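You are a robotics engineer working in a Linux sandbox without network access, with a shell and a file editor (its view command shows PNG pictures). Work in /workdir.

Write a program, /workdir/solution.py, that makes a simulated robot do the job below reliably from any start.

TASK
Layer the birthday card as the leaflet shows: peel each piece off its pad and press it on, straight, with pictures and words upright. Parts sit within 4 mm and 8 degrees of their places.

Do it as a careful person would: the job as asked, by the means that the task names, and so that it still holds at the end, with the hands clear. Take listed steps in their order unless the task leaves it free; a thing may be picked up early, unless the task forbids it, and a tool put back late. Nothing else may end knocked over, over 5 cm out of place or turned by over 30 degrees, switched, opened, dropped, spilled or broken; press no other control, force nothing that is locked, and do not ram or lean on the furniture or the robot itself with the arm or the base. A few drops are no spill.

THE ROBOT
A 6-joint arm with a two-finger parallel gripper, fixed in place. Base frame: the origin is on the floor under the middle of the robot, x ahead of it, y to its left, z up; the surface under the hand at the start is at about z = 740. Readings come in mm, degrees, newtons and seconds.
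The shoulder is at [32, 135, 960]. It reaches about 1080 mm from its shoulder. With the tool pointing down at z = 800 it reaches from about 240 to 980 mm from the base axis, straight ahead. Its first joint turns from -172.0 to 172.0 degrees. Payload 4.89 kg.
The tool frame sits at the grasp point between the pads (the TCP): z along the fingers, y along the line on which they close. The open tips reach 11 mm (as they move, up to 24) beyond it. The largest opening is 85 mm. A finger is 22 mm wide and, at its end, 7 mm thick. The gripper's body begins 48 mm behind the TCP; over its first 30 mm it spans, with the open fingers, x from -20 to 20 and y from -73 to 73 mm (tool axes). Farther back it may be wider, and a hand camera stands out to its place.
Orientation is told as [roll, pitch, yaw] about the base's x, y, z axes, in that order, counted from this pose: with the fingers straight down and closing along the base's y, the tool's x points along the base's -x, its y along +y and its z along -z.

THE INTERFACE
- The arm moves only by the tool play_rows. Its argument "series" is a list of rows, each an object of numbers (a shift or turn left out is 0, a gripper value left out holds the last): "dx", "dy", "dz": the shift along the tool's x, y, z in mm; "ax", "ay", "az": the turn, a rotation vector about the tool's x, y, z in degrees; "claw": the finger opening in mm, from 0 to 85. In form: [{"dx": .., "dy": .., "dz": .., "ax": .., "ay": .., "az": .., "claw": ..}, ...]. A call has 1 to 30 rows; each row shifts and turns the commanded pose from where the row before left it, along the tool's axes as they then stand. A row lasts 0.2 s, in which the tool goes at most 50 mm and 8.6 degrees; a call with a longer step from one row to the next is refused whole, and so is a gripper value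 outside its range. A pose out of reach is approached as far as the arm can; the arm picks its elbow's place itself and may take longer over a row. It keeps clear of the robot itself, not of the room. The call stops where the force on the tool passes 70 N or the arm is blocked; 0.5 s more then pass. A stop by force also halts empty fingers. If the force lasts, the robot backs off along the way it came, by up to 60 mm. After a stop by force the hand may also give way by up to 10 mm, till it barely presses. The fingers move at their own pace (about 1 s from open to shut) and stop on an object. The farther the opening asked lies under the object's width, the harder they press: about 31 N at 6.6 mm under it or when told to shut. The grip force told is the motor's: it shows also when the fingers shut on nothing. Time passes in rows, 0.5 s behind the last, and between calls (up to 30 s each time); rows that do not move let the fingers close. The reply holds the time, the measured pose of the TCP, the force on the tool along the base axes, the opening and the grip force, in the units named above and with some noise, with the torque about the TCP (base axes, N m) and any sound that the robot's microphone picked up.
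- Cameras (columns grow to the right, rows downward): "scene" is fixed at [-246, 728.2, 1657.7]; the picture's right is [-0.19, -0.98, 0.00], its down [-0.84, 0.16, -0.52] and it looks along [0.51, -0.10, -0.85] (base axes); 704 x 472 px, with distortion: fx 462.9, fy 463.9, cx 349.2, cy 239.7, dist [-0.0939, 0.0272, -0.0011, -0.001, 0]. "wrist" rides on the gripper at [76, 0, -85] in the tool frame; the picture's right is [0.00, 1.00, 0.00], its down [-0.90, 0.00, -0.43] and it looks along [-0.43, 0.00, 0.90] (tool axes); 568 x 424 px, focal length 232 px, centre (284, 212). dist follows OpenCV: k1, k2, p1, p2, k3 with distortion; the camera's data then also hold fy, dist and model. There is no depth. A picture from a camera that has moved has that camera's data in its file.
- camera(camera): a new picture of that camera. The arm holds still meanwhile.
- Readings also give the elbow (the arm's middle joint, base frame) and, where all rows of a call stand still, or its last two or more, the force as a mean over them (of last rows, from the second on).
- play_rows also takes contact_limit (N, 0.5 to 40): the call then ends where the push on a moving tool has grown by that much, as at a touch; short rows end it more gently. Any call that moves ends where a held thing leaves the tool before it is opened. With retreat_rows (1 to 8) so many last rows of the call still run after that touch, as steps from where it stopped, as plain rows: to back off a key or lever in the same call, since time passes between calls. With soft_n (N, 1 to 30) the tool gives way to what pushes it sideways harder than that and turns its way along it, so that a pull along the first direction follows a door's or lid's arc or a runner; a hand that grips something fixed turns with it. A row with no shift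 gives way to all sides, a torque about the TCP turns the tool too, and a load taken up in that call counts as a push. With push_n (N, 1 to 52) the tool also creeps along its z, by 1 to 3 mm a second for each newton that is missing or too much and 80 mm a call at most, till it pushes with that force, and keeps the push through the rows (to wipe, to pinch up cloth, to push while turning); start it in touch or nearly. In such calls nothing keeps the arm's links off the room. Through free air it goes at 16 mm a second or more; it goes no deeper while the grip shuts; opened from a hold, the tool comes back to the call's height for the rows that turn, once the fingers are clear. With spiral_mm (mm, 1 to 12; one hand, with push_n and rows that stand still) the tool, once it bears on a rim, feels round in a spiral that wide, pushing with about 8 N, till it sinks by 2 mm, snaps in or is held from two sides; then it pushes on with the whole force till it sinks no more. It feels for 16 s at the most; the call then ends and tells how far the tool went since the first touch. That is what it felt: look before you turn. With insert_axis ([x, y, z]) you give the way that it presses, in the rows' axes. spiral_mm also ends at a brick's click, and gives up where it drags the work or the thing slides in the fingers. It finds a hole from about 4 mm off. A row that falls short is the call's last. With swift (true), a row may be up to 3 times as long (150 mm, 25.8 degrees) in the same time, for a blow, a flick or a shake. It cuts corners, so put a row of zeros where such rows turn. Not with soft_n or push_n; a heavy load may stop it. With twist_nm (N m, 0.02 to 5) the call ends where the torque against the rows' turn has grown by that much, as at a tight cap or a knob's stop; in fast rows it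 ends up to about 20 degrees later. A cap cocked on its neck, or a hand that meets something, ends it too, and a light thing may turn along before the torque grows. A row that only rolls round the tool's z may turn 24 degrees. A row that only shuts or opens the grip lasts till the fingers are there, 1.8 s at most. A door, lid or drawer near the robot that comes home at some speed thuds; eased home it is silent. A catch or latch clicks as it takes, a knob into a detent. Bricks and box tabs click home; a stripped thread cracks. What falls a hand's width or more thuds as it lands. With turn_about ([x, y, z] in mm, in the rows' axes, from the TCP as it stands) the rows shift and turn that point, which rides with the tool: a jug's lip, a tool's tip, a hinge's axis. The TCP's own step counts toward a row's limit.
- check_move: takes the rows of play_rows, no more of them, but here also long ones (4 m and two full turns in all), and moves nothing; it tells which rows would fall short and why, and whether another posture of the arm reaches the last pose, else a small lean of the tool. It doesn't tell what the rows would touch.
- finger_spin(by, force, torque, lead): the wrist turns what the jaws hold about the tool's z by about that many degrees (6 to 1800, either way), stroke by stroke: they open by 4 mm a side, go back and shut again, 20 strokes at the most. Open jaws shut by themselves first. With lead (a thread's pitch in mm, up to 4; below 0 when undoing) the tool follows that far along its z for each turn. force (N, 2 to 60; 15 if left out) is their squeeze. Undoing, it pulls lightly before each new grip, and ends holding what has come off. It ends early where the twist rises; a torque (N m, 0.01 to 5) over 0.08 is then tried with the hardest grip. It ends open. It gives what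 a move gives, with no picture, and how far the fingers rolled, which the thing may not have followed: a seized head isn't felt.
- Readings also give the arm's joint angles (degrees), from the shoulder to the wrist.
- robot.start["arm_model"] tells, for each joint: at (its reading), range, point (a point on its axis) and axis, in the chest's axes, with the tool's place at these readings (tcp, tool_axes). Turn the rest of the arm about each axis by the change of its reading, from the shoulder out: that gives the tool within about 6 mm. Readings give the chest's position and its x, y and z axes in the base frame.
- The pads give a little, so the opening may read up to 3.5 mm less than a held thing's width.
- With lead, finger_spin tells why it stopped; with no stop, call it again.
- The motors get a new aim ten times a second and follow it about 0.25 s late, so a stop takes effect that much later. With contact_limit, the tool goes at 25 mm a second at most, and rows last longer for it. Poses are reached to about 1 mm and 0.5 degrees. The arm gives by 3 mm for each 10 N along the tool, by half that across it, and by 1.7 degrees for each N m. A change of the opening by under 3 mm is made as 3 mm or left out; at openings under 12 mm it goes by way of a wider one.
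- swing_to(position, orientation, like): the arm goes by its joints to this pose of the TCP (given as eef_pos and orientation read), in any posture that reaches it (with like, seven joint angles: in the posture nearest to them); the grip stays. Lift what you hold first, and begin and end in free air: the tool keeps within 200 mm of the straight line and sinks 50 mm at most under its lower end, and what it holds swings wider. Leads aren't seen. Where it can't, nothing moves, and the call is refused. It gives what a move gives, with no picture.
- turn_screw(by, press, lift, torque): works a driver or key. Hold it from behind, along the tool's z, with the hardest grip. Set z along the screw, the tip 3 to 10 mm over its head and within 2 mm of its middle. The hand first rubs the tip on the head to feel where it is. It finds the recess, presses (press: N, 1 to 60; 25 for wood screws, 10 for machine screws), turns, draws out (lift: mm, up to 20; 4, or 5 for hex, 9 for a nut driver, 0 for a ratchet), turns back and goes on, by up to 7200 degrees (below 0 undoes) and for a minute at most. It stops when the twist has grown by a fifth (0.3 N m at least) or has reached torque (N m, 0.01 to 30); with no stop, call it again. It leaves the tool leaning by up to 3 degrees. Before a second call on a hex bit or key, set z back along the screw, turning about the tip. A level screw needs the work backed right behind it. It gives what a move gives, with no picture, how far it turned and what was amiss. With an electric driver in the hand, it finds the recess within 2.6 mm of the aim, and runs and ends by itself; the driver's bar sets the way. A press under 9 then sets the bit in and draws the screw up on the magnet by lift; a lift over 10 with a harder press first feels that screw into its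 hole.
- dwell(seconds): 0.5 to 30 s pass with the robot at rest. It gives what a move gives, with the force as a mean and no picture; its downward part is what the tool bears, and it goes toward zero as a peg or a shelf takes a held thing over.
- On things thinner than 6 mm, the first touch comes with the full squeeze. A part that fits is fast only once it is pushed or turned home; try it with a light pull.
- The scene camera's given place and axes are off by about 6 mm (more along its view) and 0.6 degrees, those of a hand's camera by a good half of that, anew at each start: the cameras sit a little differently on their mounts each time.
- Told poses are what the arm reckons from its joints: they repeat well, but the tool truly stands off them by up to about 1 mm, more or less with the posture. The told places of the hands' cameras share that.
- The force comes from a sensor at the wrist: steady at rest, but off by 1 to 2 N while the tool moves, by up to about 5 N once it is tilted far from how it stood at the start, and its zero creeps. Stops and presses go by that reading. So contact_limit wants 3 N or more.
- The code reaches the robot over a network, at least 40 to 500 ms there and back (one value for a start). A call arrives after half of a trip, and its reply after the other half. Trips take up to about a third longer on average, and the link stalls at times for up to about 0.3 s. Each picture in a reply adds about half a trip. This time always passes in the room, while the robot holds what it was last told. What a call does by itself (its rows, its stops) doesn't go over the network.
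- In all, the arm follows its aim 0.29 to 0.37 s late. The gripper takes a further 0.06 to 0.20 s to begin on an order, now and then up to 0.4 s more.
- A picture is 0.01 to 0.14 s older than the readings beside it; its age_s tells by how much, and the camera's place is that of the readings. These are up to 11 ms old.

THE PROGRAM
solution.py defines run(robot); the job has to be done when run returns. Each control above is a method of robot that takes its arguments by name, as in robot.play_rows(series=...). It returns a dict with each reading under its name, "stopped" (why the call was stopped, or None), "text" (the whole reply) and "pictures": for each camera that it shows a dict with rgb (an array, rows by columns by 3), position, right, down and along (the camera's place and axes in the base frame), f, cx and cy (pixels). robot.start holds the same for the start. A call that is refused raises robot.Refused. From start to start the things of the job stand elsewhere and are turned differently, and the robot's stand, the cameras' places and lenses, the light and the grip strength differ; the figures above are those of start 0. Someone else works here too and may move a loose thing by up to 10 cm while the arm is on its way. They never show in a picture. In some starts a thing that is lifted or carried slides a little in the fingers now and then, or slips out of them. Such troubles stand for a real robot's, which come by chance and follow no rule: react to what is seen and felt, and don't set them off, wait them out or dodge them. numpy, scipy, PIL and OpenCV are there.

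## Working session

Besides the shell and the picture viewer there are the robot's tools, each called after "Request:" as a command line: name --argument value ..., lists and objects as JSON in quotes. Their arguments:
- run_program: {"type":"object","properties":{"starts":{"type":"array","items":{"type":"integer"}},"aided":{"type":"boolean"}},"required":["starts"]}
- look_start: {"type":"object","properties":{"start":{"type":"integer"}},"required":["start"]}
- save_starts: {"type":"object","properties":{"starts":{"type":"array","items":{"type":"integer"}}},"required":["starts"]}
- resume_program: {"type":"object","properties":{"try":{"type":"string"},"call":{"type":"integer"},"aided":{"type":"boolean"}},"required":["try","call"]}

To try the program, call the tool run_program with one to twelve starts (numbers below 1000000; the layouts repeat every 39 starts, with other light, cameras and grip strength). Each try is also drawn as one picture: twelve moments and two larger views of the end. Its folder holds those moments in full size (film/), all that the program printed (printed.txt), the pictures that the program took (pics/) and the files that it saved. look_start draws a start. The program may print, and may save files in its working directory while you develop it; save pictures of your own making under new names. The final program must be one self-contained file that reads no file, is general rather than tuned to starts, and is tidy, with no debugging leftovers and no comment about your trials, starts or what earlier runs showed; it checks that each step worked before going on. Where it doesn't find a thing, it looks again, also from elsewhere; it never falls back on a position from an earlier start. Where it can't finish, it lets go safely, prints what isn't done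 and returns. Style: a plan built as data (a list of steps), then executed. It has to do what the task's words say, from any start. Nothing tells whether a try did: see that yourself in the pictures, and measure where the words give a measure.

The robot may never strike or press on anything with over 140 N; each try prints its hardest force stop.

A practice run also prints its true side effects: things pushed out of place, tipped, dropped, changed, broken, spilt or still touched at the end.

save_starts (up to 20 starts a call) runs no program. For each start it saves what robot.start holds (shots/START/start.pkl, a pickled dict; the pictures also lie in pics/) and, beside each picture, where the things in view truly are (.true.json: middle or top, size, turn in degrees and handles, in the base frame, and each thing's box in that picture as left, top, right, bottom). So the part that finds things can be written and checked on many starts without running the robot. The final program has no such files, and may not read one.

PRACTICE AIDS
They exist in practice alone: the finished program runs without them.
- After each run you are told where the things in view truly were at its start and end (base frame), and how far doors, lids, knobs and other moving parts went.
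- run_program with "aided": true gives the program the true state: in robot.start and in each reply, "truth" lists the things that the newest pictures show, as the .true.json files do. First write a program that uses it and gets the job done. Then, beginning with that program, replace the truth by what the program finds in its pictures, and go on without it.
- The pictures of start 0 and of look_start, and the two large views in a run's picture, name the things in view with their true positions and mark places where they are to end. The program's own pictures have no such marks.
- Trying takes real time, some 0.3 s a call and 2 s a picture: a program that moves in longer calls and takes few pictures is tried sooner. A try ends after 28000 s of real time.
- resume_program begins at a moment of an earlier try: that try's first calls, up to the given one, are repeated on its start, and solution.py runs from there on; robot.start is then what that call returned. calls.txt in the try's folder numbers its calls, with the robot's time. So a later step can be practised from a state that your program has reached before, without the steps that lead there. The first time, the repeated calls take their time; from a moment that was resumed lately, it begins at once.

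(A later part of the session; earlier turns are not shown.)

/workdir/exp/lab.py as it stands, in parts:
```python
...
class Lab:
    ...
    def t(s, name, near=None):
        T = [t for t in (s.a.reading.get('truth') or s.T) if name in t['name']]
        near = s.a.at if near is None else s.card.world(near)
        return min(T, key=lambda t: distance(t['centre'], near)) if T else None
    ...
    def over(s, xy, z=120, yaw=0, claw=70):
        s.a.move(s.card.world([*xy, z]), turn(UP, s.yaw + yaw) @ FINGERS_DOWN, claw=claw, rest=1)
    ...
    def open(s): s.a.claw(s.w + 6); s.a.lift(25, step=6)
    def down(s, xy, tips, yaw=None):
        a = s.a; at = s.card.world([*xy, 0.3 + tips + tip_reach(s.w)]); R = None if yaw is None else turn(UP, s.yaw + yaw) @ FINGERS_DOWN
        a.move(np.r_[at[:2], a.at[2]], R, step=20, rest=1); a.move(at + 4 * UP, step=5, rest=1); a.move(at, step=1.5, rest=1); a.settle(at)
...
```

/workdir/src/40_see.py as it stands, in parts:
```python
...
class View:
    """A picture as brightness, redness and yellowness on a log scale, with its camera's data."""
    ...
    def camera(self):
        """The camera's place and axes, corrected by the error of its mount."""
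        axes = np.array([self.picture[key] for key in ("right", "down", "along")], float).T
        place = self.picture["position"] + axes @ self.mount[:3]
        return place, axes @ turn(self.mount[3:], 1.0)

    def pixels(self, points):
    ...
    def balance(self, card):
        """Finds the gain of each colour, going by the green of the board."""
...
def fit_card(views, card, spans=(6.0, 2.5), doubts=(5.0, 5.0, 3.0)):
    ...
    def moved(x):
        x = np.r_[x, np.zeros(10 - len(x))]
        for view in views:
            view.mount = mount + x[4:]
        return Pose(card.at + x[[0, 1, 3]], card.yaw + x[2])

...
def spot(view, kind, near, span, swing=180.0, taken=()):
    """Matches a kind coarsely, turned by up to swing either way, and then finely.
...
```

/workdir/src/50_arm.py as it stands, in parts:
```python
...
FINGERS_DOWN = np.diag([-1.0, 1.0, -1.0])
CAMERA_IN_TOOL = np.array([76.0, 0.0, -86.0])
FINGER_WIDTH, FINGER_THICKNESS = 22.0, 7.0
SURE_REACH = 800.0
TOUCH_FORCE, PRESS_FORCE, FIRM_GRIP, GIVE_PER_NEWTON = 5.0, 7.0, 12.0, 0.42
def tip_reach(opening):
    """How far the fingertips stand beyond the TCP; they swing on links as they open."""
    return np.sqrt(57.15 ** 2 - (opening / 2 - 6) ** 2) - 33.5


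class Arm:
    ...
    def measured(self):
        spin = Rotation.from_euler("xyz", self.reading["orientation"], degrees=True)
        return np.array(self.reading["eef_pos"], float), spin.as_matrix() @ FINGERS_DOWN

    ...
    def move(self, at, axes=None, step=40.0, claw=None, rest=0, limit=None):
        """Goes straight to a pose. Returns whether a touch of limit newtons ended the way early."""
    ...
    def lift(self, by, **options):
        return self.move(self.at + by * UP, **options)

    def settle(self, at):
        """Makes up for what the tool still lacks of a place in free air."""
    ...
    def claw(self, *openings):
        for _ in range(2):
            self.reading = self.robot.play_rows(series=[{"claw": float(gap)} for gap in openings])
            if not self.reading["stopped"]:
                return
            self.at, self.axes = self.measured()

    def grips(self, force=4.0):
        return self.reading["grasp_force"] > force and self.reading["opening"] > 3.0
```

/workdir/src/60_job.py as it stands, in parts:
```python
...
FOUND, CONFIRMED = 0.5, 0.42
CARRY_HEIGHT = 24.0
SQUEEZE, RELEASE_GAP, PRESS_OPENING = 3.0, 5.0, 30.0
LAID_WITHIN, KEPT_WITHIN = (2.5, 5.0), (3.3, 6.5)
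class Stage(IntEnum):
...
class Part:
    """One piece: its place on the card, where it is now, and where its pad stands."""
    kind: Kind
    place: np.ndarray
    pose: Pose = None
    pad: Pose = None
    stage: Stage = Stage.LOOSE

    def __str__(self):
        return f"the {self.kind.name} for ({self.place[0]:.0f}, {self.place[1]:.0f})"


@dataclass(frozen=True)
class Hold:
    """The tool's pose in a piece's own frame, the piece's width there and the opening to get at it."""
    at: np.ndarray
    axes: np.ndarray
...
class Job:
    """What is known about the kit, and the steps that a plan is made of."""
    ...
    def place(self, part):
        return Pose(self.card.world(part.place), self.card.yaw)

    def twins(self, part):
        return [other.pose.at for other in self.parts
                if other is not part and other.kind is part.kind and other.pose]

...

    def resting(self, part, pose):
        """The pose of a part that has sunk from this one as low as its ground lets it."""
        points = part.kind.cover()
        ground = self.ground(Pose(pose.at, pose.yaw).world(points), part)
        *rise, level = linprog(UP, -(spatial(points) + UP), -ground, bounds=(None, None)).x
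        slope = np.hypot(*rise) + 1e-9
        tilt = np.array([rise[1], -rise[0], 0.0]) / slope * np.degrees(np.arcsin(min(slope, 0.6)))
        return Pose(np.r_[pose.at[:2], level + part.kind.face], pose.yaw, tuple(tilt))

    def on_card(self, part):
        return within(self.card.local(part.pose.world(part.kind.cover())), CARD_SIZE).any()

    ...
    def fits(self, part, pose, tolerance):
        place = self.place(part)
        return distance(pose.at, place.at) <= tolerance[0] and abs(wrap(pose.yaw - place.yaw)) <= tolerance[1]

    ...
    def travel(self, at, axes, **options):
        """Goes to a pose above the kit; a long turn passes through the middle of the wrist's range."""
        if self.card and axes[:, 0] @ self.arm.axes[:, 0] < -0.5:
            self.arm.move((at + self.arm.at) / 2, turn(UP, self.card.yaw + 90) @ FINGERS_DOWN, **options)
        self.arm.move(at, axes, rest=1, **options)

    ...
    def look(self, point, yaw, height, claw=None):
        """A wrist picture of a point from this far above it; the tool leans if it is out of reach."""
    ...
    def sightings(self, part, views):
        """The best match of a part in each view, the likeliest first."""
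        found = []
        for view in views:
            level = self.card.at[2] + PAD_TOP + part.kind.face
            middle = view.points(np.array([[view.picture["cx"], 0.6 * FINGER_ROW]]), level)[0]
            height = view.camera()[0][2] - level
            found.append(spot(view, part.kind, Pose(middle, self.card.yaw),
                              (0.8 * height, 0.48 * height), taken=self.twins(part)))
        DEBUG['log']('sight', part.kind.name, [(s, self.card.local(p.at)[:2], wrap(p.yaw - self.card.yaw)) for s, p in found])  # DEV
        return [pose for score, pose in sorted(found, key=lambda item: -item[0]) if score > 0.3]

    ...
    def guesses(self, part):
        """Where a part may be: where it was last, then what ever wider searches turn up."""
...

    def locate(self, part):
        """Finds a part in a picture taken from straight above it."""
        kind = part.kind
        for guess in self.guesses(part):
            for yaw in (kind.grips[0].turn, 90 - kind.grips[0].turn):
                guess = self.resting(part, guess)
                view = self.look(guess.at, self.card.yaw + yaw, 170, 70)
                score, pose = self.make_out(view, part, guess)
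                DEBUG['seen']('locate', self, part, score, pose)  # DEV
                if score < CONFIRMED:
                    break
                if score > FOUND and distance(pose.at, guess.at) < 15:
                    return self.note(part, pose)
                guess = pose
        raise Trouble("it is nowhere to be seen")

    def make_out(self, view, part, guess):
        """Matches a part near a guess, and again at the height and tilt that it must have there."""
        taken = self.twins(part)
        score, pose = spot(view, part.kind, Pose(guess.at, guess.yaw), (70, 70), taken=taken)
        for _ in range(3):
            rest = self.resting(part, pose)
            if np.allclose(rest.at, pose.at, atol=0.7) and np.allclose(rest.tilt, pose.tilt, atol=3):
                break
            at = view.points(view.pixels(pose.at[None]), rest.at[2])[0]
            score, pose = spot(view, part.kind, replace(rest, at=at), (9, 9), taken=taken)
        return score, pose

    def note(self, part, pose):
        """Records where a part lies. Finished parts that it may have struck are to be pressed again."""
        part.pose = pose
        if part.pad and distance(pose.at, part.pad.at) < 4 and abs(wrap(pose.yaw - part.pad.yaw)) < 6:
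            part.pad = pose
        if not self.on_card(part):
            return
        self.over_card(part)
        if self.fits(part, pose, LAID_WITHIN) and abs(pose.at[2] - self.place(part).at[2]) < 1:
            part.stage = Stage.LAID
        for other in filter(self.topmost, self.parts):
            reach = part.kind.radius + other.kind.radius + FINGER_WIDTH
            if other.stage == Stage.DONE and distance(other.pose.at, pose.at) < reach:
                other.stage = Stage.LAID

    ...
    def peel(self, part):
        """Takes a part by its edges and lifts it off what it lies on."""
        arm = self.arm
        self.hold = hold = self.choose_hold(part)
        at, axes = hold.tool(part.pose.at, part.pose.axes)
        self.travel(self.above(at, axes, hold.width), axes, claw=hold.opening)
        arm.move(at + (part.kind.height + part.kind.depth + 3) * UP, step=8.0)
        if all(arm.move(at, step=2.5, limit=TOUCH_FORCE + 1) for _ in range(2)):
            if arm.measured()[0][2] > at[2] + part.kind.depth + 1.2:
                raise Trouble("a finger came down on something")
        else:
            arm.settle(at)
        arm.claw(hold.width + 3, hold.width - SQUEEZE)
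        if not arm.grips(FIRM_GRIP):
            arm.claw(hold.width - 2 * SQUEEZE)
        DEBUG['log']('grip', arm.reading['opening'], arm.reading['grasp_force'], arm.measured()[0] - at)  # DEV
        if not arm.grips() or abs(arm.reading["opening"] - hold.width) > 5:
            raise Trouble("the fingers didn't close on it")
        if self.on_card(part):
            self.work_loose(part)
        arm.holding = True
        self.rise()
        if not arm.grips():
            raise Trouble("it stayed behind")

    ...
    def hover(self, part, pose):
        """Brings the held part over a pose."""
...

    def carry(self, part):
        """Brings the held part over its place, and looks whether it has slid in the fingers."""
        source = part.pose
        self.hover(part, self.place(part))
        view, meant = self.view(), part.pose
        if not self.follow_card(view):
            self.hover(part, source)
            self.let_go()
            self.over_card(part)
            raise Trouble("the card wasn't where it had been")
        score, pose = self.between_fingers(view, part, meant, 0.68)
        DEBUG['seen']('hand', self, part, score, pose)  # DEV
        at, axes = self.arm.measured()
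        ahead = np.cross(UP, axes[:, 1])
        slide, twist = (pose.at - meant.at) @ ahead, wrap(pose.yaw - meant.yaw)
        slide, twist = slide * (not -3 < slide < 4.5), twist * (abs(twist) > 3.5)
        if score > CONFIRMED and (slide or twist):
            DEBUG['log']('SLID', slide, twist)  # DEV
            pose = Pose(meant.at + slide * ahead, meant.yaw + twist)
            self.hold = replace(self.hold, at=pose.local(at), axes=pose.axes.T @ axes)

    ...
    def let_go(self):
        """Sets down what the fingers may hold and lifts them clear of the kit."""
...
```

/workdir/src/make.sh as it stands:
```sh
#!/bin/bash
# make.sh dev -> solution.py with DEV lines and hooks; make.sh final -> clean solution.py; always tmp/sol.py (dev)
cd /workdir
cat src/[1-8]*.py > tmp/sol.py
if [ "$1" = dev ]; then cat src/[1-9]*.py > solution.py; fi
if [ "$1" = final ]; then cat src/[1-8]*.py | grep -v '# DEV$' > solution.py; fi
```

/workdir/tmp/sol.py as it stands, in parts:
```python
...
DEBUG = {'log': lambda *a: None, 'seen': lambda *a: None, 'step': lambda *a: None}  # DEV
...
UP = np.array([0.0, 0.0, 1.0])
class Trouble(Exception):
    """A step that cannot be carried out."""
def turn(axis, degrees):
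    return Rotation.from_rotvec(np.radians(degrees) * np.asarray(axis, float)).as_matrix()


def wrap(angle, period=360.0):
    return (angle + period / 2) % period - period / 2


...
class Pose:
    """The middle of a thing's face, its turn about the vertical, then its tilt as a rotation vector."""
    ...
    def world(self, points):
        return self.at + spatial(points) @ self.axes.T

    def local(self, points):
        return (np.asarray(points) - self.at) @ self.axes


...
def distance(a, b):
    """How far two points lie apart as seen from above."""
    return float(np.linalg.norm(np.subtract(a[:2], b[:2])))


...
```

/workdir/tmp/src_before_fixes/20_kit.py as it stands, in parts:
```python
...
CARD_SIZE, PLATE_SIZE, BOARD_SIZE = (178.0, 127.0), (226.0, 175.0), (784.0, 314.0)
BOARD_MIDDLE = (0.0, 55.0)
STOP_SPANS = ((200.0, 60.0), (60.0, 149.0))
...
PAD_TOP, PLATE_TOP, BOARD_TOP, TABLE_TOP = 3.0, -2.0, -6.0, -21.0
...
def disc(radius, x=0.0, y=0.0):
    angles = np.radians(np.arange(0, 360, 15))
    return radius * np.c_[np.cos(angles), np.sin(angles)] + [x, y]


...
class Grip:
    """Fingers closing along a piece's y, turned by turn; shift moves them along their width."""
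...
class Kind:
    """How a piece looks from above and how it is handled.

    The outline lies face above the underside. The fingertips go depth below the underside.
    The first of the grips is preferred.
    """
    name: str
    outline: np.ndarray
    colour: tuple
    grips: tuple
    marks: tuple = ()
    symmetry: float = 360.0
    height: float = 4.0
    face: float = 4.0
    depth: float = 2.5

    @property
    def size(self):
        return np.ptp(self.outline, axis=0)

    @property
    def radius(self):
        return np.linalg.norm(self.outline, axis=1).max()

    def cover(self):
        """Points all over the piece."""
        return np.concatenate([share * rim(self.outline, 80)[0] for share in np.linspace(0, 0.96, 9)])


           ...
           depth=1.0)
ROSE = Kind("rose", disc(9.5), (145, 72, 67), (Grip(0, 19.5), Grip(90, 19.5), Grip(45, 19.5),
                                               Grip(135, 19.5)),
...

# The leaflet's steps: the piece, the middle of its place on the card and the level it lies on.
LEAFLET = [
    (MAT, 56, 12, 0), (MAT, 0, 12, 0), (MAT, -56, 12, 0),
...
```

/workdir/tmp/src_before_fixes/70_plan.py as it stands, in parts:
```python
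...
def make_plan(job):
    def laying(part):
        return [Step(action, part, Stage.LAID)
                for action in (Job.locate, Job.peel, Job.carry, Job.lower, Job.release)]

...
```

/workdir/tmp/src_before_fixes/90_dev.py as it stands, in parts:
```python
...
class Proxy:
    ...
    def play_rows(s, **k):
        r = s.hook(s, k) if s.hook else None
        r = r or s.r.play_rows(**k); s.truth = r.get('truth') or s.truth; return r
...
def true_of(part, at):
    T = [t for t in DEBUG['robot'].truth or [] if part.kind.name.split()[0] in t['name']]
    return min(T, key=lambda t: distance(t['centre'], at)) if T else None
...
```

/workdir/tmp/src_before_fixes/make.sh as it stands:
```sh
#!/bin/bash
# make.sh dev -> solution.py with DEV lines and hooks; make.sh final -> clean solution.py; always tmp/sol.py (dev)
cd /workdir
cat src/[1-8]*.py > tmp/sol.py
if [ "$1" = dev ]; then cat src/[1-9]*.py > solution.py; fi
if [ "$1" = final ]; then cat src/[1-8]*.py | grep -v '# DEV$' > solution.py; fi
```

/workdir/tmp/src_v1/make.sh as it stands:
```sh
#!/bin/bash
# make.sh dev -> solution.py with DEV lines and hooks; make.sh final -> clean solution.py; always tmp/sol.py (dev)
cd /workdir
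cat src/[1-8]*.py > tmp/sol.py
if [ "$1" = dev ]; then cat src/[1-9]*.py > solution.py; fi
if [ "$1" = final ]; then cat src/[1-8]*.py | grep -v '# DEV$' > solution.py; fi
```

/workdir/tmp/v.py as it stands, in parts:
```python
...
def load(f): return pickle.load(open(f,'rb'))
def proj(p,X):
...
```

View /workdir/tmp/a.png

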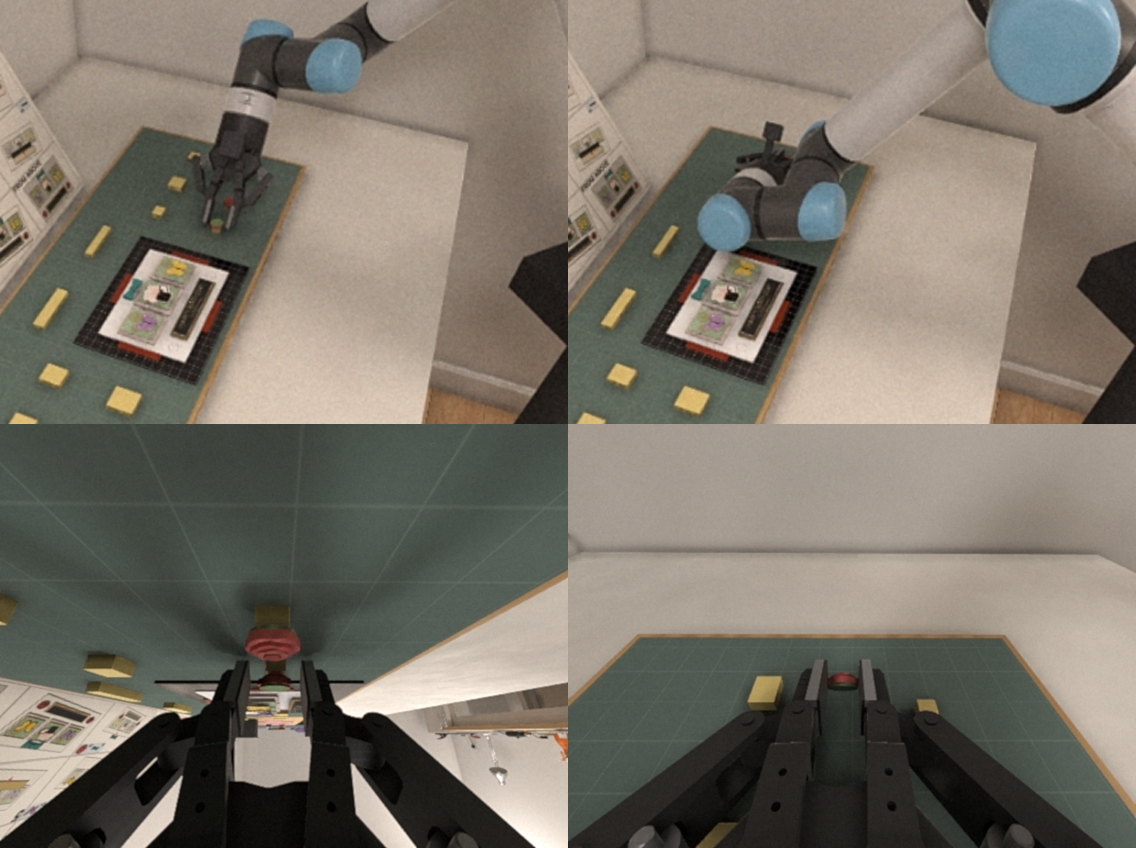

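```bash
cd /workdir && python3 - <<'EOF'
import sys; sys.path.insert(0,'tmp')
from v import *; from sol import *
for f in sorted(glob.glob('runs/060_start6/07[0-8]*.pkl'))+sorted(glob.glob('runs/018_start27/*.pkl'))[-8:]:
    d=load(f)
    if 'pic' not in d or d['pic']['rgb'].shape[0]!=424: continue
    v=View(d['pic'],True)
    T=[t for t in d['truth'] if 'rose' in t['name'] and t['tilt']>40]
    if not T: continue
    if 'mount' not in d: print(f,[(t['tilt'],t['centre']) for t in T]); continue
    v.mount=d['mount']; v.balance(Pose(*d['card']))
    p=v.pixels(np.array(T[0]['centre'],float)+4*UP).astype(int)
    print(f[-20:],p,(d['pic']['rgb'][p[1]-2:p[1]+3,p[0]-2:p[0]+3].reshape(-1,3).mean(0)/v.gain).round())
EOF
```

```text
t6/070_locate_12.pkl [297 156] [ 88. 114.  78.]
t6/071_locate_12.pkl [221 120] [ 81. 105.  73.]
t6/072_locate_12.pkl [297 157] [ 89. 115.  80.]
t6/073_locate_12.pkl [  3 104] [ 79. 102.  70.]
t6/074_locate_12.pkl [203 105] [ 81. 105.  72.]
t6/075_locate_12.pkl [400 106] [ 89. 114.  79.]
t6/076_locate_12.pkl [140 330] [26. 27. 27.]
t6/077_locate_12.pkl [121   0] [nan nan nan]
t6/078_locate_12.pkl [121   0] [nan nan nan]
runs/018_start27/60_lost_rose.pkl [(54, [373.0, 505.0, 765.0])]
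runs/018_start27/61_lost_rose.pkl [(54, [373.0, 505.0, 765.0])]
runs/018_start27/62_hand_rose.pkl [(103, [237.0, 597.0, 771.0])]
runs/018_start27/63_pad_rose.pkl [(149, [204.0, 588.0, 765.0])]
runs/018_start27/64_lost_rose.pkl [(149, [204.0, 588.0, 765.0])]
runs/018_start27/65_lost_rose.pkl [(149, [204.0, 588.0, 765.0])]
runs/018_start27/66_end.pkl [(149, [204.0, 588.0, 765.0])]
runs/018_start27/67_end.pkl [(149, [204.0, 588.0, 765.0])]<stdin>:12: RuntimeWarning: Mean of empty slice.
numpy/_core/_methods.py:136: RuntimeWarning: invalid value encountered in divide
  ret = um.true_divide(
```

```bash
cd /workdir && cat > tmp/ed.py <<'EOF'
A, J, S, K, PL = 'src/50_arm.py', 'src/60_job.py', 'src/40_see.py', 'src/20_kit.py', 'src/70_plan.py'
def sub(path, old, new):
    s = open(path).read(); assert s.count(old) == 1, (path, old, s.count(old)); open(path, 'w').write(s.replace(old, new))
def between(path, a, b, new):
    s = open(path).read(); i = s.index(a); j = s.index(b, i); open(path, 'w').write(s[:i] + new + s[j:])
EOF
grep -c "face_down" src/60_job.py; python3 - <<'EOF'
import sys; sys.path.insert(0,'tmp')
from ed import *
sub(K, "The first of the grips is preferred.\n", "The first of the grips is preferred. back is the same piece lying face down.\n")
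sub(K, "    depth: float = 2.5\n", "    depth: float = 2.5\n    back: \"Kind\" = None\n")
between(K, 'ROSE = Kind(', '\n# The leaflet', '''ROSE_BACK = Kind("rose", disc(9.2), (88, 114, 78), tuple(Grip(turn, 19.5) for turn in (0, 90, 45, 135)),
                 symmetry=0, height=9.0, face=9.0, depth=1.0)
ROSE = replace(ROSE_BACK, outline=disc(9.5), colour=(145, 72, 67), face=4.0, back=ROSE_BACK)
''')
between(J, '    """One piece: its place', '\n\n@dataclass(frozen=True)\nclass Hold', '''    """One piece: its place on the card, where and which way up it is now, and where its pad stands."""
    front: Kind
    place: np.ndarray
    pose: Pose = None
    face_down: bool = False
    pad: Pose = None
    stage: Stage = Stage.LOOSE

    @property
    def kind(self):
        return self.front.back if self.face_down else self.front

    @property
    def sides(self):
        return [self.front, self.front.back] if self.front.back and self.pad else [self.front]

    def __str__(self):
        return f"the {self.kind.name} for ({self.place[0]:.0f}, {self.place[1]:.0f})"
''')
sub(J, '''    def resting(self, part, pose):
        """The pose of a part that has sunk from this one as low as its ground lets it."""
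        points = part.kind.cover()''', '''    def resting(self, part, side, pose):
        """The pose of a part, this side up, that has sunk from a pose as low as its ground lets it."""
        points = side.cover()''')
sub(J, "level + part.kind.face], pose.yaw", "level + side.face], pose.yaw")
sub(J, """        for view in views:
            level = self.card.at[2] + PAD_TOP + part.kind.face""", """        for view, side in product(views, part.sides):
            level = self.card.at[2] + PAD_TOP + part.front.face""")
sub(J, "found.append(spot(view, part.kind, Pose(middle", "found.append(spot(view, side, Pose(middle")
between(J, "    def locate", "    def note", '''    def locate(self, part):
        """Finds a part in a picture taken from straight above it."""
        first = part.kind.grips[0].turn
        for guess in self.guesses(part):
            for yaw in (first, 90 - first):
                guess = self.resting(part, part.kind, guess)
                view = self.look(guess.at, self.card.yaw + yaw, 170, 70)
                found = {side: self.make_out(view, part, side, guess) for side in part.sides}
                side = max(found, key=lambda side: found[side][0])
                score, pose = found[side]
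                DEBUG['seen']('locate' + '_back' * (side is not part.front), self, part, score, pose)  # DEV
                if score < CONFIRMED:
                    break
                if score > FOUND and distance(pose.at, guess.at) < 15:
                    part.face_down = side is not part.front
                    return self.note(part, pose)
                guess = pose
        raise Trouble("it is nowhere to be seen")

    def make_out(self, view, part, side, guess):
        """Matches a part's side near a guess, and again at the height and tilt that it must have there."""
        taken = self.twins(part)
        score, pose = spot(view, side, Pose(guess.at, guess.yaw), (70, 70), taken=taken)
        for _ in range(3):
            rest = self.resting(part, side, pose)
            if np.allclose(rest.at, pose.at, atol=0.7) and np.allclose(rest.tilt, pose.tilt, atol=3):
                break
            at = view.points(view.pixels(pose.at[None]), rest.at[2])[0]
            score, pose = spot(view, side, replace(rest, at=at), (9, 9), taken=taken)
        return score, pose

''')
sub(J, "    def carry(self, part):", '''    def turn_up(self, part):
        """Brings a part that lies face down back to its pad, where there is room to turn it over."""
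        for _ in range(6):
            if not part.face_down:
                return
            if distance(part.pose.at, part.pad.at) < 4:
                self.tip_over(part)
            else:
                self.peel(part)
                self.hover(part, part.pad)
                self.let_go()
            self.locate(part)
        raise Trouble("it keeps landing face down")

    def tip_over(self, part):
        """Grips a part leaning one way, and lets it go over bare board leaning far the other way."""
        arm, width = self.arm, part.kind.grips[0].width

        def leaning(middle, lean):
            """The tool's pose with this point just inside the fingertips' corner."""
            axes = turn(UP, self.card.yaw + 180) @ FINGERS_DOWN @ turn([0, 1, 0], lean)
            return middle - axes @ [5 - FINGER_WIDTH / 2, 0, tip_reach(width) - 5], axes

        at, axes = leaning(part.pose.at - 2 * UP, -42)
        self.travel(*leaning(part.pose.at + 80 * UP, 0), claw=width + 10)
        arm.move(at + 25 * UP, axes, rest=1)
        arm.move(at, step=3.0, limit=2 * TOUCH_FORCE)
        arm.settle(at)
        arm.shut_on(width)
        arm.holding = True
        arm.lift(50, step=8.0)
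        at, axes = leaning(self.card.world([*BARE_SPOT, BOARD_TOP + 12]), 75)
        part.pose = Pose(self.card.world(BARE_SPOT), self.card.yaw)
        try:
            arm.move(at + 50 * UP, axes, rest=1)
            DEBUG['f0'] = arm.reading  # DEV
            arm.move(at, step=3.0, limit=TOUCH_FORCE + 1)
            DEBUG['log']('TIP', arm.measured()[0] - at, *(np.subtract(arm.reading[k], DEBUG['f0'][k]) @ self.card.axes for k in ('contact_force', 'torque')))  # DEV
        finally:
            arm.holding = False
            arm.claw(width + 10)
            arm.lift(60, step=10.0)
            arm.move(*leaning(part.pose.at + 100 * UP, 0))

    def carry(self, part):''')
between(J, "        arm.claw(hold.width + 3, hold.width - SQUEEZE)", "        if self.on_card(part):\n            self.work_loose", "        arm.shut_on(hold.width)\n")
sub(J, "SQUEEZE, RELEASE_GAP, PRESS_OPENING = 3.0, 5.0, 30.0", "RELEASE_GAP, PRESS_OPENING = 5.0, 30.0")
sub(A, "FINGER_WIDTH, FINGER_THICKNESS = 22.0, 7.0", "FINGER_WIDTH, FINGER_THICKNESS, SQUEEZE = 22.0, 7.0, 3.0")
sub(A, "    def grips(self", '''    def shut_on(self, width):
        """Grips something of this width firmly."""
        self.claw(width + 3, width - SQUEEZE)
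        if not self.grips(FIRM_GRIP):
            self.claw(width - 2 * SQUEEZE)
        DEBUG['log']('grip', self.reading['opening'], self.reading['grasp_force'])  # DEV
        if not self.grips() or abs(self.reading["opening"] - width) > 5:
            raise Trouble("the fingers didn't close on it")

    def grips(self''')
sub(K, "BOARD_MIDDLE = (0.0, 55.0)", "BOARD_MIDDLE, BARE_SPOT = (0.0, 55.0), (350.0, 42.0)")
sub(PL, "(Job.locate, Job.peel,", "(Job.locate, Job.turn_up, Job.peel,")
sub(J, "        if self.fits(part, pose, LAID_WITHIN) and abs(pose.at[2] - self.place(part).at[2]) < 1:\n", "        level = abs(pose.at[2] - self.place(part).at[2]) < 1 and not part.face_down\n        if level and self.fits(part, pose, LAID_WITHIN):\n")
EOF
cat > src/92_inject.py <<'EOF'
INJECT = None   # e.g. dict(parts=range(14), n=1)
if INJECT:
    TRIES = 6 + INJECT['n']
    _rng = np.random.default_rng(); _count = Counter()
    def inject(job, st):
        r = DEBUG['robot']; r.hook = None
        if st.action is not Job.carry: return
        i = job.parts.index(st.part)
        if i not in INJECT['parts'] or _count[i] >= INJECT['n']: return
        _count[i] += 1
        def hook(s, k):
            s.hook = None; rows = [dict(x) for x in k['series']]; n = int(_rng.integers(0, len(rows)))
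            rows = (rows + [{'dz': 0.0}] * 4)[:n + 3]
            for x in rows[n:]: x['claw'] = job.hold.width + 6
            rep = s.r.play_rows(series=rows); rep = dict(s.r.play_rows(series=[{'dz': 0.0}] * 2))
            s.truth = s.r.camera(camera='wrist').get('truth'); t = true_of(st.part, rep['eef_pos'])
            log('drop', i, t and (job.card.local(t['centre']), wrap(t['yaw'] - job.card.yaw), t['tilt']))
            rep['stopped'] = 'the held thing left the tool'; return rep
        r.hook = hook
    _print = print
    def print(*a):
        if 'slipped out' not in str(a[0]): _print(*a)
    if 'only' in INJECT:
        _make_plan = make_plan
        def make_plan(job): return [s for s in _make_plan(job) if not s.part or job.parts.index(s.part) in INJECT['only']]
EOF
src/make.sh dev
python3 - <<'EOF'
import sys; sys.path.insert(0,'/workdir/tmp')
from v import *; from sol import *
out=[]
for f in sorted(glob.glob('runs/060_start6/0[6-9]*.pkl'))+sorted(glob.glob('runs/060_start[239]/*confirm*.pkl')):
    d=load(f)
    if d['pic']['rgb'].shape[0]!=424: continue
    v=View(d['pic'],True); v.mount=d['mount']; c=Pose(*d['card']); v.balance(c)
    level=c.at[2]+7; m=v.points(np.array([[284,140.]]),level)[0]; h=v.camera()[0][2]-level
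    s,p=spot(v,ROSE_BACK,Pose(m,c.yaw),(.8*h,.48*h))
    out.append((distance(p.at,(371,572))<5 and 'start6' in f,round(s,2)))
print(sorted(s for k,s in out if k)); print(sorted(s for k,s in out if not k)[-12:])
EOF
```

```text
0
[0.56, 0.62, 0.67, 0.68, 0.69, 0.7, 0.74, 0.75, 0.75, 0.75, 0.76, 0.76, 0.78, 0.78]
[0.34, 0.35, 0.35, 0.35, 0.35, 0.38, 0.42, 0.43, 0.44, 0.44, 0.45, 0.45]
```

```bash
cd /workdir && python3 - <<'EOF'
import sys; sys.path.insert(0,'tmp')
from ed import *
sub('src/92_inject.py', "        if st.action is not Job.carry: return\n", """        if st.action is Job.turn_up and INJECT.get('flip') and st.part.front.back and not _count[st.part]:
            _count[st.part] = 1; job.tip_over(st.part); job.locate(st.part); log('FLIPPED', st.part.face_down, true_of(st.part, st.part.pose.at)['tilt'])
        if st.action is not Job.carry: return
""")
EOF
sed -i '1s/.*/INJECT = dict(parts=[11, 12, 13], only=[11, 12, 13], n=3, flip=True)/' src/92_inject.py; src/make.sh dev
```

```text
(no output)
```

Request:
run_program --starts '[9,12,17,20]' --aided true

```text
start 9: the program ran to its end; ended at 315 s after 186 calls; force stops 0; side effects: none; picture: runs/063_start9/film.png
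truly, at the start (base frame, mm): floral mat middle [560.0, 455.0, 766.0], turned -90.0 degrees; dandelion tile middle [660.0, 455.0, 766.0], turned -90.0 degrees; floral mat middle [560.0, 537.0, 766.0], turned -90.0 degrees; dandelion tile middle [660.0, 537.0, 766.0], turned -90.0 degrees; floral mat middle [560.0, 619.0, 766.0], turned -90.0 degrees; dandelion tile middle [660.0, 619.0, 766.0], turned -90.0 degrees; mug topper middle [660.0, 25.0, 766.0], turned -90.0 degrees; purple butterfly topper middle [660.0, 105.0, 766.0], turned -90.0 degrees; yellow butterfly topper middle [660.0, -55.0, 766.0], turned -90.0 degrees; champagne foil strip middle [720.0, 355.0, 766.0], turned -90.0 degrees; sentiment strip middle [720.0, 205.0, 766.0], turned -90.0 degrees; paper rose middle [560.0, 105.0, 769.0], turned -90.0 degrees; paper rose middle [560.0, 45.0, 769.0], turned -90.0 degrees; resin bow middle [560.0, -35.0, 768.0], turned -90.0 degrees
truly, at the end (base frame, mm): floral mat middle [560.0, 455.0, 766.0], turned -90.0 degrees; dandelion tile middle [660.0, 455.0, 766.0], turned -90.0 degrees; floral mat middle [560.0, 537.0, 766.0], turned -90.0 degrees; dandelion tile middle [660.0, 537.0, 766.0], turned -90.0 degrees; floral mat middle [560.0, 619.0, 766.0], turned -90.0 degrees; dandelion tile middle [660.0, 619.0, 766.0], turned -90.0 degrees; mug topper middle [660.0, 25.0, 766.0], turned -90.0 degrees; purple butterfly topper middle [660.0, 105.0, 766.0], turned -90.0 degrees; yellow butterfly topper middle [660.0, -55.0, 766.0], turned -90.0 degrees; champagne foil strip middle [720.0, 355.0, 766.0], turned -90.0 degrees; sentiment strip middle [720.0, 205.0, 766.0], turned -90.0 degrees; paper rose middle [619.0, -62.0, 760.0], turned 102.0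 degrees; paper rose middle [560.0, 45.0, 769.0], turned -90.0 degrees; resin bow middle [629.0, 281.0, 765.0], turned -90.0 degrees; penciled card blank middle [576.0, 280.0, 760.0], turned -90.0 degrees; card making board middle [630.0, 280.0, 752.0], turned -90.0 degrees
turn_up_12 TIP [0.38 0.48 5.6] [-0.10 -0.40 1.6] [0.02 0.18 0.04]
turn_up_12 FLIPPED True 180
turn_up failed on the rose for (-73, -41): a finger came down on something
turn_up failed on the rose for (-73, -41): a finger came down on something
turn_up failed on the rose for (-73, -41): a finger came down on something
turn_up failed on the rose for (-73, -41): a finger came down on something
turn_up failed on the rose for (-73, -41): a finger came down on something
turn_up failed on the rose for (-73, -41): a finger came down on something
turn_up failed on the rose for (-73, -41): a finger came down on something
turn_up failed on the rose for (-73, -41): a finger came down on something
turn_up failed on the rose for (-73, -41): a finger came down on something
Not done: the floral mat for (56, 12); the floral mat for (0, 12); the floral mat for (-56, 12); the dandelion tile for (56, 12); the dandelion tile for (0, 12); the dandelion tile for (-56, 12); the purple butterfly for (-56, 6); the mug for (0, 12); the yellow butterfly for (56, 6); the foil strip for (0, -41); the sentiment strip for (0, -41); the rose for (-73, -41); the rose for (73, -41)
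end END worst [309.0 0] card tilt 0 [[the floral mat for (56, 12) 232.7 0.00 0 3.0] [the floral mat for (0, 12) 177.2 0.00 0 3.0] [the floral mat for (-56, 12) 122.2 0.00 0 3.0] [the dandelion tile for (56, 12) 242.0 0.00 0 -1.0] [the dandelion tile for (0, 12) 189.2 0.00 0 -1.0] [the dandelion tile for (-56, 12) 139.1 0.00 0 -1.0] [the purple butterfly for (-56, 6) 243.8 0.00 0 -5.0] [the mug for (0, 12) 265.0 0.00 0 -5.0] [the yellow butterfly for (56, 6) 289.7 0.00 0 -5.0] [the foil strip for (0, -41) 199.6 0.00 0 3.0] [the sentiment strip for (0, -41) 199.6 0.00 0 -1.0] [the rose for (-73, -41) 309.0 0.00 0 8.0] [the rose for (73, -41) 163.9 0.00 0 3.0]]

start 12: the program ran to its end; ended at 731 s after 401 calls; force stops 0; side effects: none; picture: runs/063_start12/film.png
truly, at the start (base frame, mm): floral mat middle [145.0, 788.0, 766.0], turned -45.0 degrees; dandelion tile middle [216.0, 859.0, 766.0], turned -45.0 degrees; floral mat middle [87.0, 846.0, 766.0], turned -45.0 degrees; dandelion tile middle [158.0, 917.0, 766.0], turned -45.0 degrees; floral mat middle [29.0, 904.0, 766.0], turned -45.0 degrees; dandelion tile middle [100.0, 975.0, 766.0], turned -45.0 degrees; mug topper middle [519.0, 555.0, 766.0], turned -45.0 degrees; purple butterfly topper middle [463.0, 612.0, 766.0], turned -45.0 degrees; yellow butterfly topper middle [576.0, 499.0, 766.0], turned -45.0 degrees; champagne foil strip middle [329.0, 831.0, 766.0], turned -45.0 degrees; sentiment strip middle [435.0, 725.0, 766.0], turned -45.0 degrees; paper rose middle [392.0, 541.0, 769.0], turned -45.0 degrees; paper rose middle [435.0, 499.0, 769.0], turned -45.0 degrees; resin bow middle [491.0, 442.0, 768.0], turned -45.0 degrees; penciled card blank middle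 [279.0, 675.0, 760.0], turned -45.0 degrees
truly, at the end (base frame, mm): floral mat middle [145.0, 789.0, 766.0], turned -45.0 degrees; dandelion tile middle [216.0, 859.0, 766.0], turned -45.0 degrees; floral mat middle [87.0, 846.0, 766.0], turned -45.0 degrees; dandelion tile middle [158.0, 917.0, 766.0], turned -45.0 degrees; floral mat middle [29.0, 904.0, 766.0], turned -45.0 degrees; dandelion tile middle [100.0, 975.0, 766.0], turned -45.0 degrees; mug topper middle [519.0, 555.0, 766.0], turned -45.0 degrees; purple butterfly topper middle [463.0, 612.0, 766.0], turned -45.0 degrees; yellow butterfly topper middle [577.0, 500.0, 766.0], turned -43.0 degrees; champagne foil strip middle [329.0, 831.0, 766.0], turned -45.0 degrees; sentiment strip middle [435.0, 725.0, 766.0], turned -45.0 degrees; paper rose middle [199.0, 698.0, 765.0], turned -54.0 degrees; paper rose middle [302.0, 594.0, 765.0], turned 123.0 degrees; resin bow middle [317.0, 712.0, 765.0], turned -45.0 degrees; penciled card blank middle [279.0, 675.0, 760.0], turned -45.0 degrees; card making board middle [318.0, 714.0, 752.0], turned -45.0 degrees
turn_up_12 TIP [0.29 0.38 5.8] [0.21 0.50 2.1] [-0.02 0.16 -0.12]
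turn_up_12 FLIPPED True 180
peel failed on the rose for (-73, -41): the fingers didn't close on it
turn_up_12 TIP [-0.01 -0.62 6.3] [0.00 -0.71 2.3] [-0.00 0.20 0.03]
turn_up_13 TIP [0.18 -0.21 5.7] [1.2 -0.07 2.4] [-0.01 0.24 0.07]
turn_up_13 FLIPPED True 180
turn_up_13 TIP [0.88 -0.01 6.4] [1.2 -0.50 2.5] [-0.04 0.22 -0.03]
turn_up_13 TIP [-0.32 -0.11 6.3] [1.3 -0.71 2.3] [0.02 0.26 0.03]
Not done: the floral mat for (56, 12); the floral mat for (0, 12); the floral mat for (-56, 12); the dandelion tile for (56, 12); the dandelion tile for (0, 12); the dandelion tile for (-56, 12); the purple butterfly for (-56, 6); the mug for (0, 12); the yellow butterfly for (56, 6); the foil strip for (0, -41); the sentiment strip for (0, -41)
end END worst [290.0 168.0] card tilt 0 [[the floral mat for (56, 12) 232.8 0.00 0 3.0] [the floral mat for (0, 12) 177.3 0.00 0 3.0] [the floral mat for (-56, 12) 122.2 0.00 0 3.0] [the dandelion tile for (56, 12) 242.1 0.00 0 -1.0] [the dandelion tile for (0, 12) 189.5 0.00 0 -1.0] [the dandelion tile for (-56, 12) 139.6 0.00 0 -1.0] [the purple butterfly for (-56, 6) 244.0 0.00 0 -5.0] [the mug for (0, 12) 264.8 0.00 0 -5.0] [the yellow butterfly for (56, 6) 290.0 2.0 0 -5.0] [the foil strip for (0, -41) 201.2 0.00 0 3.0] [the sentiment strip for (0, -41) 201.2 0.00 0 -1.0] [the rose for (-73, -41) 0.71 9.0 0 0.00] [the rose for (73, -41) 0.54 168.0 0 0.00]]

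start 17: the program ran to its end; ended at 900 s after 540 calls; force stops 0; side effects: bc bow is still touched; picture: runs/063_start17/film.png
truly, at the start (base frame, mm): floral mat middle [74.0, 788.0, 766.0], turned -45.0 degrees; dandelion tile middle [145.0, 859.0, 766.0], turned -45.0 degrees; floral mat middle [16.0, 846.0, 766.0], turned -45.0 degrees; dandelion tile middle [87.0, 917.0, 766.0], turned -45.0 degrees; floral mat middle [-42.0, 904.0, 766.0], turned -45.0 degrees; dandelion tile middle [29.0, 975.0, 766.0], turned -45.0 degrees; mug topper middle [449.0, 555.0, 766.0], turned -45.0 degrees; purple butterfly topper middle [392.0, 612.0, 766.0], turned -45.0 degrees; yellow butterfly topper middle [506.0, 499.0, 766.0], turned -45.0 degrees; champagne foil strip middle [258.0, 831.0, 766.0], turned -45.0 degrees; sentiment strip middle [364.0, 725.0, 766.0], turned -45.0 degrees; paper rose middle [322.0, 541.0, 769.0], turned -45.0 degrees; paper rose middle [364.0, 499.0, 769.0], turned -45.0 degrees; resin bow middle [421.0, 442.0, 768.0], turned -45.0 degrees
truly, at the end (base frame, mm): floral mat middle [74.0, 788.0, 766.0], turned -45.0 degrees; dandelion tile middle [145.0, 859.0, 766.0], turned -45.0 degrees; floral mat middle [16.0, 846.0, 766.0], turned -45.0 degrees; dandelion tile middle [87.0, 917.0, 766.0], turned -45.0 degrees; floral mat middle [-42.0, 904.0, 766.0], turned -45.0 degrees; dandelion tile middle [29.0, 975.0, 766.0], turned -45.0 degrees; mug topper middle [449.0, 555.0, 766.0], turned -45.0 degrees; purple butterfly topper middle [392.0, 612.0, 766.0], turned -45.0 degrees; yellow butterfly topper middle [506.0, 499.0, 766.0], turned -45.0 degrees; champagne foil strip middle [258.0, 831.0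, 766.0], turned -45.0 degrees; sentiment strip middle [364.0, 725.0, 766.0], turned -45.0 degrees; paper rose middle [322.0, 541.0, 769.0], turned -45.0 degrees; paper rose middle [364.0, 499.0, 769.0], turned -45.0 degrees; resin bow middle [252.0, 662.0, 856.0], turned 49.0 degrees; penciled card blank middle [208.0, 676.0, 760.0], turned -45.0 degrees; card making board middle [247.0, 714.0, 752.0], turned -45.0 degrees
press_11 MOVED inf 0.35
press_11 MOVED inf 0.27
press_11 MOVED inf 0.27
press_11 MOVED inf 0.27
press_11 MOVED inf 0.28
press_11 MOVED 10.6 0.62
press failed on the bow for (0, 52): it doesn't stay down
locate failed on the bow for (0, 52): it is nowhere to be seen
locate failed on the bow for (0, 52): the arm was stopped: stopped in row 12: the arm was blocked (forearm on something outside); the commanded pose is now the measured one
locate failed on the bow for (0, 52): the arm was stopped: stopped in row 12: the arm was blocked (forearm on something outside); the commanded pose is now the measured one
locate failed on the bow for (0, 52): the arm was stopped: stopped in row 12: the arm was blocked (forearm on something outside); the commanded pose is now the measured one
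locate failed on the bow for (0, 52): it is nowhere to be seen
locate failed on the bow for (0, 52): the arm was stopped: stopped in row 11: the arm was blocked (forearm on something outside); the commanded pose is now the measured one
Not done: the floral mat for (56, 12); the floral mat for (0, 12); the floral mat for (-56, 12); the dandelion tile for (56, 12); the dandelion tile for (0, 12); the dandelion tile for (-56, 12); the purple butterfly for (-56, 6); the mug for (0, 12); the yellow butterfly for (56, 6); the foil strip for (0, -41); the sentiment strip for (0, -41); the bow for (0, 52); the rose for (-73, -41); the rose for (73, -41)
end END worst [291.0 94.0] card tilt 0 [[the floral mat for (56, 12) 231.6 0.00 0 3.0] [the floral mat for (0, 12) 176.1 0.00 0 3.0] [the floral mat for (-56, 12) 121.1 0.00 0 3.0] [the dandelion tile for (56, 12) 241.2 0.00 0 -1.0] [the dandelion tile for (0, 12) 188.6 0.00 0 -1.0] [the dandelion tile for (-56, 12) 138.6 0.00 0 -1.0] [the purple butterfly for (-56, 6) 244.4 0.00 0 -5.0] [the mug for (0, 12) 266.1 0.00 0 -5.0] [the yellow butterfly for (56, 6) 291.0 0.00 0 -5.0] [the foil strip for (0, -41) 200.2 0.00 0 3.0] [the sentiment strip for (0, -41) 200.8 0.00 0 -1.0] [the bow for (0, 52) 51.3 94.0 180 91.0] [the rose for (-73, -41) 250.4 0.00 0 3.0] [the rose for (73, -41) 106.3 0.00 0 3.0]]

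start 20: the program ran to its end; ended at 705 s after 365 calls; force stops 0; side effects: none; picture: runs/063_start20/film.png
truly, at the start (base frame, mm): floral mat middle [560.0, 455.0, 766.0], turned -90.0 degrees; dandelion tile middle [660.0, 455.0, 766.0], turned -90.0 degrees; floral mat middle [560.0, 537.0, 766.0], turned -90.0 degrees; dandelion tile middle [660.0, 537.0, 766.0], turned -90.0 degrees; floral mat middle [560.0, 619.0, 766.0], turned -90.0 degrees; dandelion tile middle [660.0, 619.0, 766.0], turned -90.0 degrees; mug topper middle [660.0, 25.0, 766.0], turned -90.0 degrees; purple butterfly topper middle [660.0, 105.0, 766.0], turned -90.0 degrees; yellow butterfly topper middle [660.0, -55.0, 766.0], turned -90.0 degrees; champagne foil strip middle [720.0, 355.0, 766.0], turned -90.0 degrees; sentiment strip middle [720.0, 205.0, 766.0], turned -90.0 degrees; paper rose middle [560.0, 105.0, 769.0], turned -90.0 degrees; paper rose middle [560.0, 45.0, 769.0], turned -90.0 degrees; resin bow middle [560.0, -35.0, 768.0], turned -90.0 degrees
truly, at the end (base frame, mm): floral mat middle [560.0, 455.0, 766.0], turned -90.0 degrees; dandelion tile middle [660.0, 455.0, 766.0], turned -90.0 degrees; floral mat middle [560.0, 537.0, 766.0], turned -90.0 degrees; dandelion tile middle [660.0, 537.0, 766.0], turned -90.0 degrees; floral mat middle [560.0, 619.0, 766.0], turned -90.0 degrees; dandelion tile middle [660.0, 619.0, 766.0], turned -90.0 degrees; mug topper middle [660.0, 25.0, 766.0], turned -90.0 degrees; purple butterfly topper middle [660.0, 105.0, 766.0], turned -90.0 degrees; champagne foil strip middle [720.0, 355.0, 766.0], turned -90.0 degrees; sentiment strip middle [720.0, 205.0, 766.0], turned -90.0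 degrees; paper rose middle [534.0, 352.0, 766.0], turned -94.0 degrees; paper rose middle [533.0, 207.0, 766.0], turned 166.0 degrees; resin bow middle [626.0, 280.0, 765.0], turned -88.0 degrees; penciled card blank middle [575.0, 280.0, 760.0], turned -90.0 degrees; card making board middle [630.0, 280.0, 752.0], turned -90.0 degrees; birthday card leaflet middle [917.0, 269.0, 873.0], turned -88.0 degrees
turn_up_12 TIP [-0.74 -0.27 6.2] [0.10 -1.1 1.4] [-0.07 0.16 0.10]
turn_up_12 FLIPPED True 180
peel failed on the rose for (-73, -41): the fingers didn't close on it
turn_up_12 TIP [-0.14 -0.27 6.1] [-0.30 -0.00 0.60] [-0.00 0.05 0.01]
turn_up_13 TIP [0.63 0.33 6.1] [0.40 -0.10 1.2] [-0.04 0.15 0.02]
turn_up_13 FLIPPED True 180
turn_up_13 TIP [1.0 0.13 5.7] [0.90 -1.2 2.5] [0.04 0.22 0.14]
peel failed on the rose for (73, -41): the fingers didn't close on it
turn_up_13 TIP [-0.04 -0.20 5.3] [-0.10 0.10 0.50] [-0.02 0.06 0.00]
Not done: the floral mat for (56, 12); the floral mat for (0, 12); the floral mat for (-56, 12); the dandelion tile for (56, 12); the dandelion tile for (0, 12); the dandelion tile for (-56, 12); the purple butterfly for (-56, 6); the mug for (0, 12); the yellow butterfly for (56, 6); the foil strip for (0, -41); the sentiment strip for (0, -41)
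end END worst [290.0 104.0] card tilt 0 [[the floral mat for (56, 12) 232.6 0.00 0 3.0] [the floral mat for (0, 12) 177.1 0.00 0 3.0] [the floral mat for (-56, 12) 122.0 0.00 0 3.0] [the dandelion tile for (56, 12) 242.3 0.00 0 -1.0] [the dandelion tile for (0, 12) 189.6 0.00 0 -1.0] [the dandelion tile for (-56, 12) 139.6 0.00 0 -1.0] [the purple butterfly for (-56, 6) 244.1 0.00 0 -5.0] [the mug for (0, 12) 265.2 0.00 0 -5.0] [the yellow butterfly for (56, 6) 290.0 0.00 0 -5.0] [the foil strip for (0, -41) 200.6 0.00 0 3.0] [the sentiment strip for (0, -41) 200.6 0.00 0 -1.0] [the rose for (73, -41) 1.0 104.0 0 0.00]]
```

```bash
cd /workdir; for d in runs/063_*; do echo $d; grep -E "^(drop|locate|TIP|fail)" $d/log.txt | awk '/^drop/{printf "\n%s", $0} /^TIP/{printf "\nTIP"} /^fail/{if($0!~/slipped/)printf " FAIL(%s %s %s)",$3,$4,$5} /^locate/{printf " %s%s/t%s", ($1=="locate"?"":"B"), $4, $NF}' | cut -c1-200; echo; done; grep -B3 -m2 "blocked" runs/063_start17/log.txt | cut -c1-200; grep -A4 -m1 "^FLIPPED" runs/063_start9/log.txt | cut -c1-200
```

```text
runs/063_start12
 0.82/t0
drop 11 [[34.8 44.3 3.6] -3.0 0] 0.78/t0 0.77/t0
drop 11 [[12.4 52.6 3.6] -0.97 0] 0.79/t0
drop 11 [[4.9 54.1 3.6] 0.94 0] 0.81/t0 0.83/t0
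TIP B0.74/t180 0.89/t0 0.92/t0 FAIL(fingers didn't close) B0.69/t180 B0.75/t180
TIP 0.85/t0
drop 12 [[-5.2 -27.4 3.6] -6.0 0] 0.91/t0 0.91/t0
drop 12 [[-31.2 -27.2 3.6] -15.0 0] 0.91/t0 0.89/t0
drop 12 [[-44.7 -26.4 3.6] -8.0 0] 0.90/t0 0.90/t0 0.83/t0
TIP B0.74/t180 B0.73/t180
TIP 0.85/t0
drop 13 [[276.4 22.6 -2.4] -12.0 0] 0.85/t0 0.84/t0
drop 13 [[178.8 14.2 -1.4] 9.0 180] B0.84/t180 B0.78/t180 B0.75/t180
TIP 0.85/t0
drop 13 [[343.5 41.7 -2.4] 168.0 0] 0.82/t0 0.84/t0

runs/063_start17
 0.84/t0
drop 11 [[253.9 16.7 -2.3] -4.1 180] 0.88/t180 0.92/t180
drop 11 [[-1.3 53.0 3.7] -0.07 180] 0.74/t180 FAIL(doesn't stay down) 0.53/t180 0.56/t179 0.54/t180 0.56/t179 0.59/t180 0.55/t179 0.59/t179 0.51/t180 0.59/t180 0.61/t179 0.55/t180 0.55/t179 0.52/t180 

runs/063_start20
 0.86/t0
drop 11 [[17.7 48.3 3.4] -3.0 0] 0.73/t0 0.71/t0
drop 11 [[0.99 51.0 3.4] 2.0 0] 0.74/t0 0.81/t0
TIP B0.74/t180 0.86/t0 0.90/t0 FAIL(fingers didn't close) B0.69/t180 B0.75/t180
TIP 0.81/t0
drop 12 [[222.9 17.7 -2.6] -2.0 0] 0.81/t0 0.82/t0
drop 12 [[-2.1 -28.3 3.4] -2.0 0] 0.91/t0 0.88/t0
drop 12 [[-55.3 -36.4 3.4] -3.1 0] 0.89/t0 0.89/t0 0.81/t0
TIP B0.76/t180 B0.75/t180
TIP 0.81/t0
drop 13 [[180.9 -4.4 3.4] -11.0 48] 0.55/t48 0.47/t48 0.54/t48 0.48/t48 0.63/t48 FAIL(fingers didn't close) B0.80/t180 B0.79/t180 B0.75/t180
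TIP 0.81/t0
drop 13 [[344.1 41.4 -2.6] -98.9 0] 0.82/t0 0.82/t0
drop 13 [[78.1 -38.9 3.4] -103.9 0] 0.91/t0

runs/063_start9
 0.79/t0
drop 11 [[39.4 43.2 3.3] -0.11 0] 0.72/t0 0.73/t0
drop 11 [[29.9 50.1 3.3] -0.17 0] 0.75/t0 0.72/t0
drop 11 [[8.7 52.8 3.3] -0.25 0] 0.77/t0 0.83/t0
TIP B0.76/t180 FAIL(finger came down) B0.76/t180 FAIL(finger came down) B0.78/t180 FAIL(finger came down) B0.76/t180 FAIL(finger came down) B0.77/t180 FAIL(finger came down) B0.77/t180 FAIL(finger cam

locate pic 63 0.57 vs place [6.7 84.2 1.2] 174.3 vs truth [17.0 -21.0 -56.0] 170.3 tilt 179
sight bow [[0.52 [-198.3 9.8] 87.2] [0.49 [3.4 9.5] 87.2] [0.52 [201.4 9.3] 87.2] [0.53 [400.2 -2.0] 84.4] [0.48 [-197.1 194.6] 84.4] [0.50 [1.4 188.1] 77.4] [0.49 [210.9 174.5] 5.6] [0.50 [402.2 200.
locate pic 72 0.61 vs place [464.5 -2.3 -21.0] 85.8 vs truth [24.4 23.6 -72.2] -9.2 tilt 180
stop stopped in row 12: the arm was blocked (forearm on something [573.7 378.5 830.6]
fail the arm was stopped: stopped in row 12: the arm was blocked (forearm on something outside); the commanded pose is now the measured one
FLIPPED True 180
hold [1.3 [0.00 0.00 14.8] 19.5 31.5] tilt 0.00
stop stopped in row 6: the force on the tool changed by as much a [620.6 -61.5 785.6]
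stop stopped in row 3: the force on the tool changed by as much a [620.7 -61.5 785.6]
fail a finger came down on something
```

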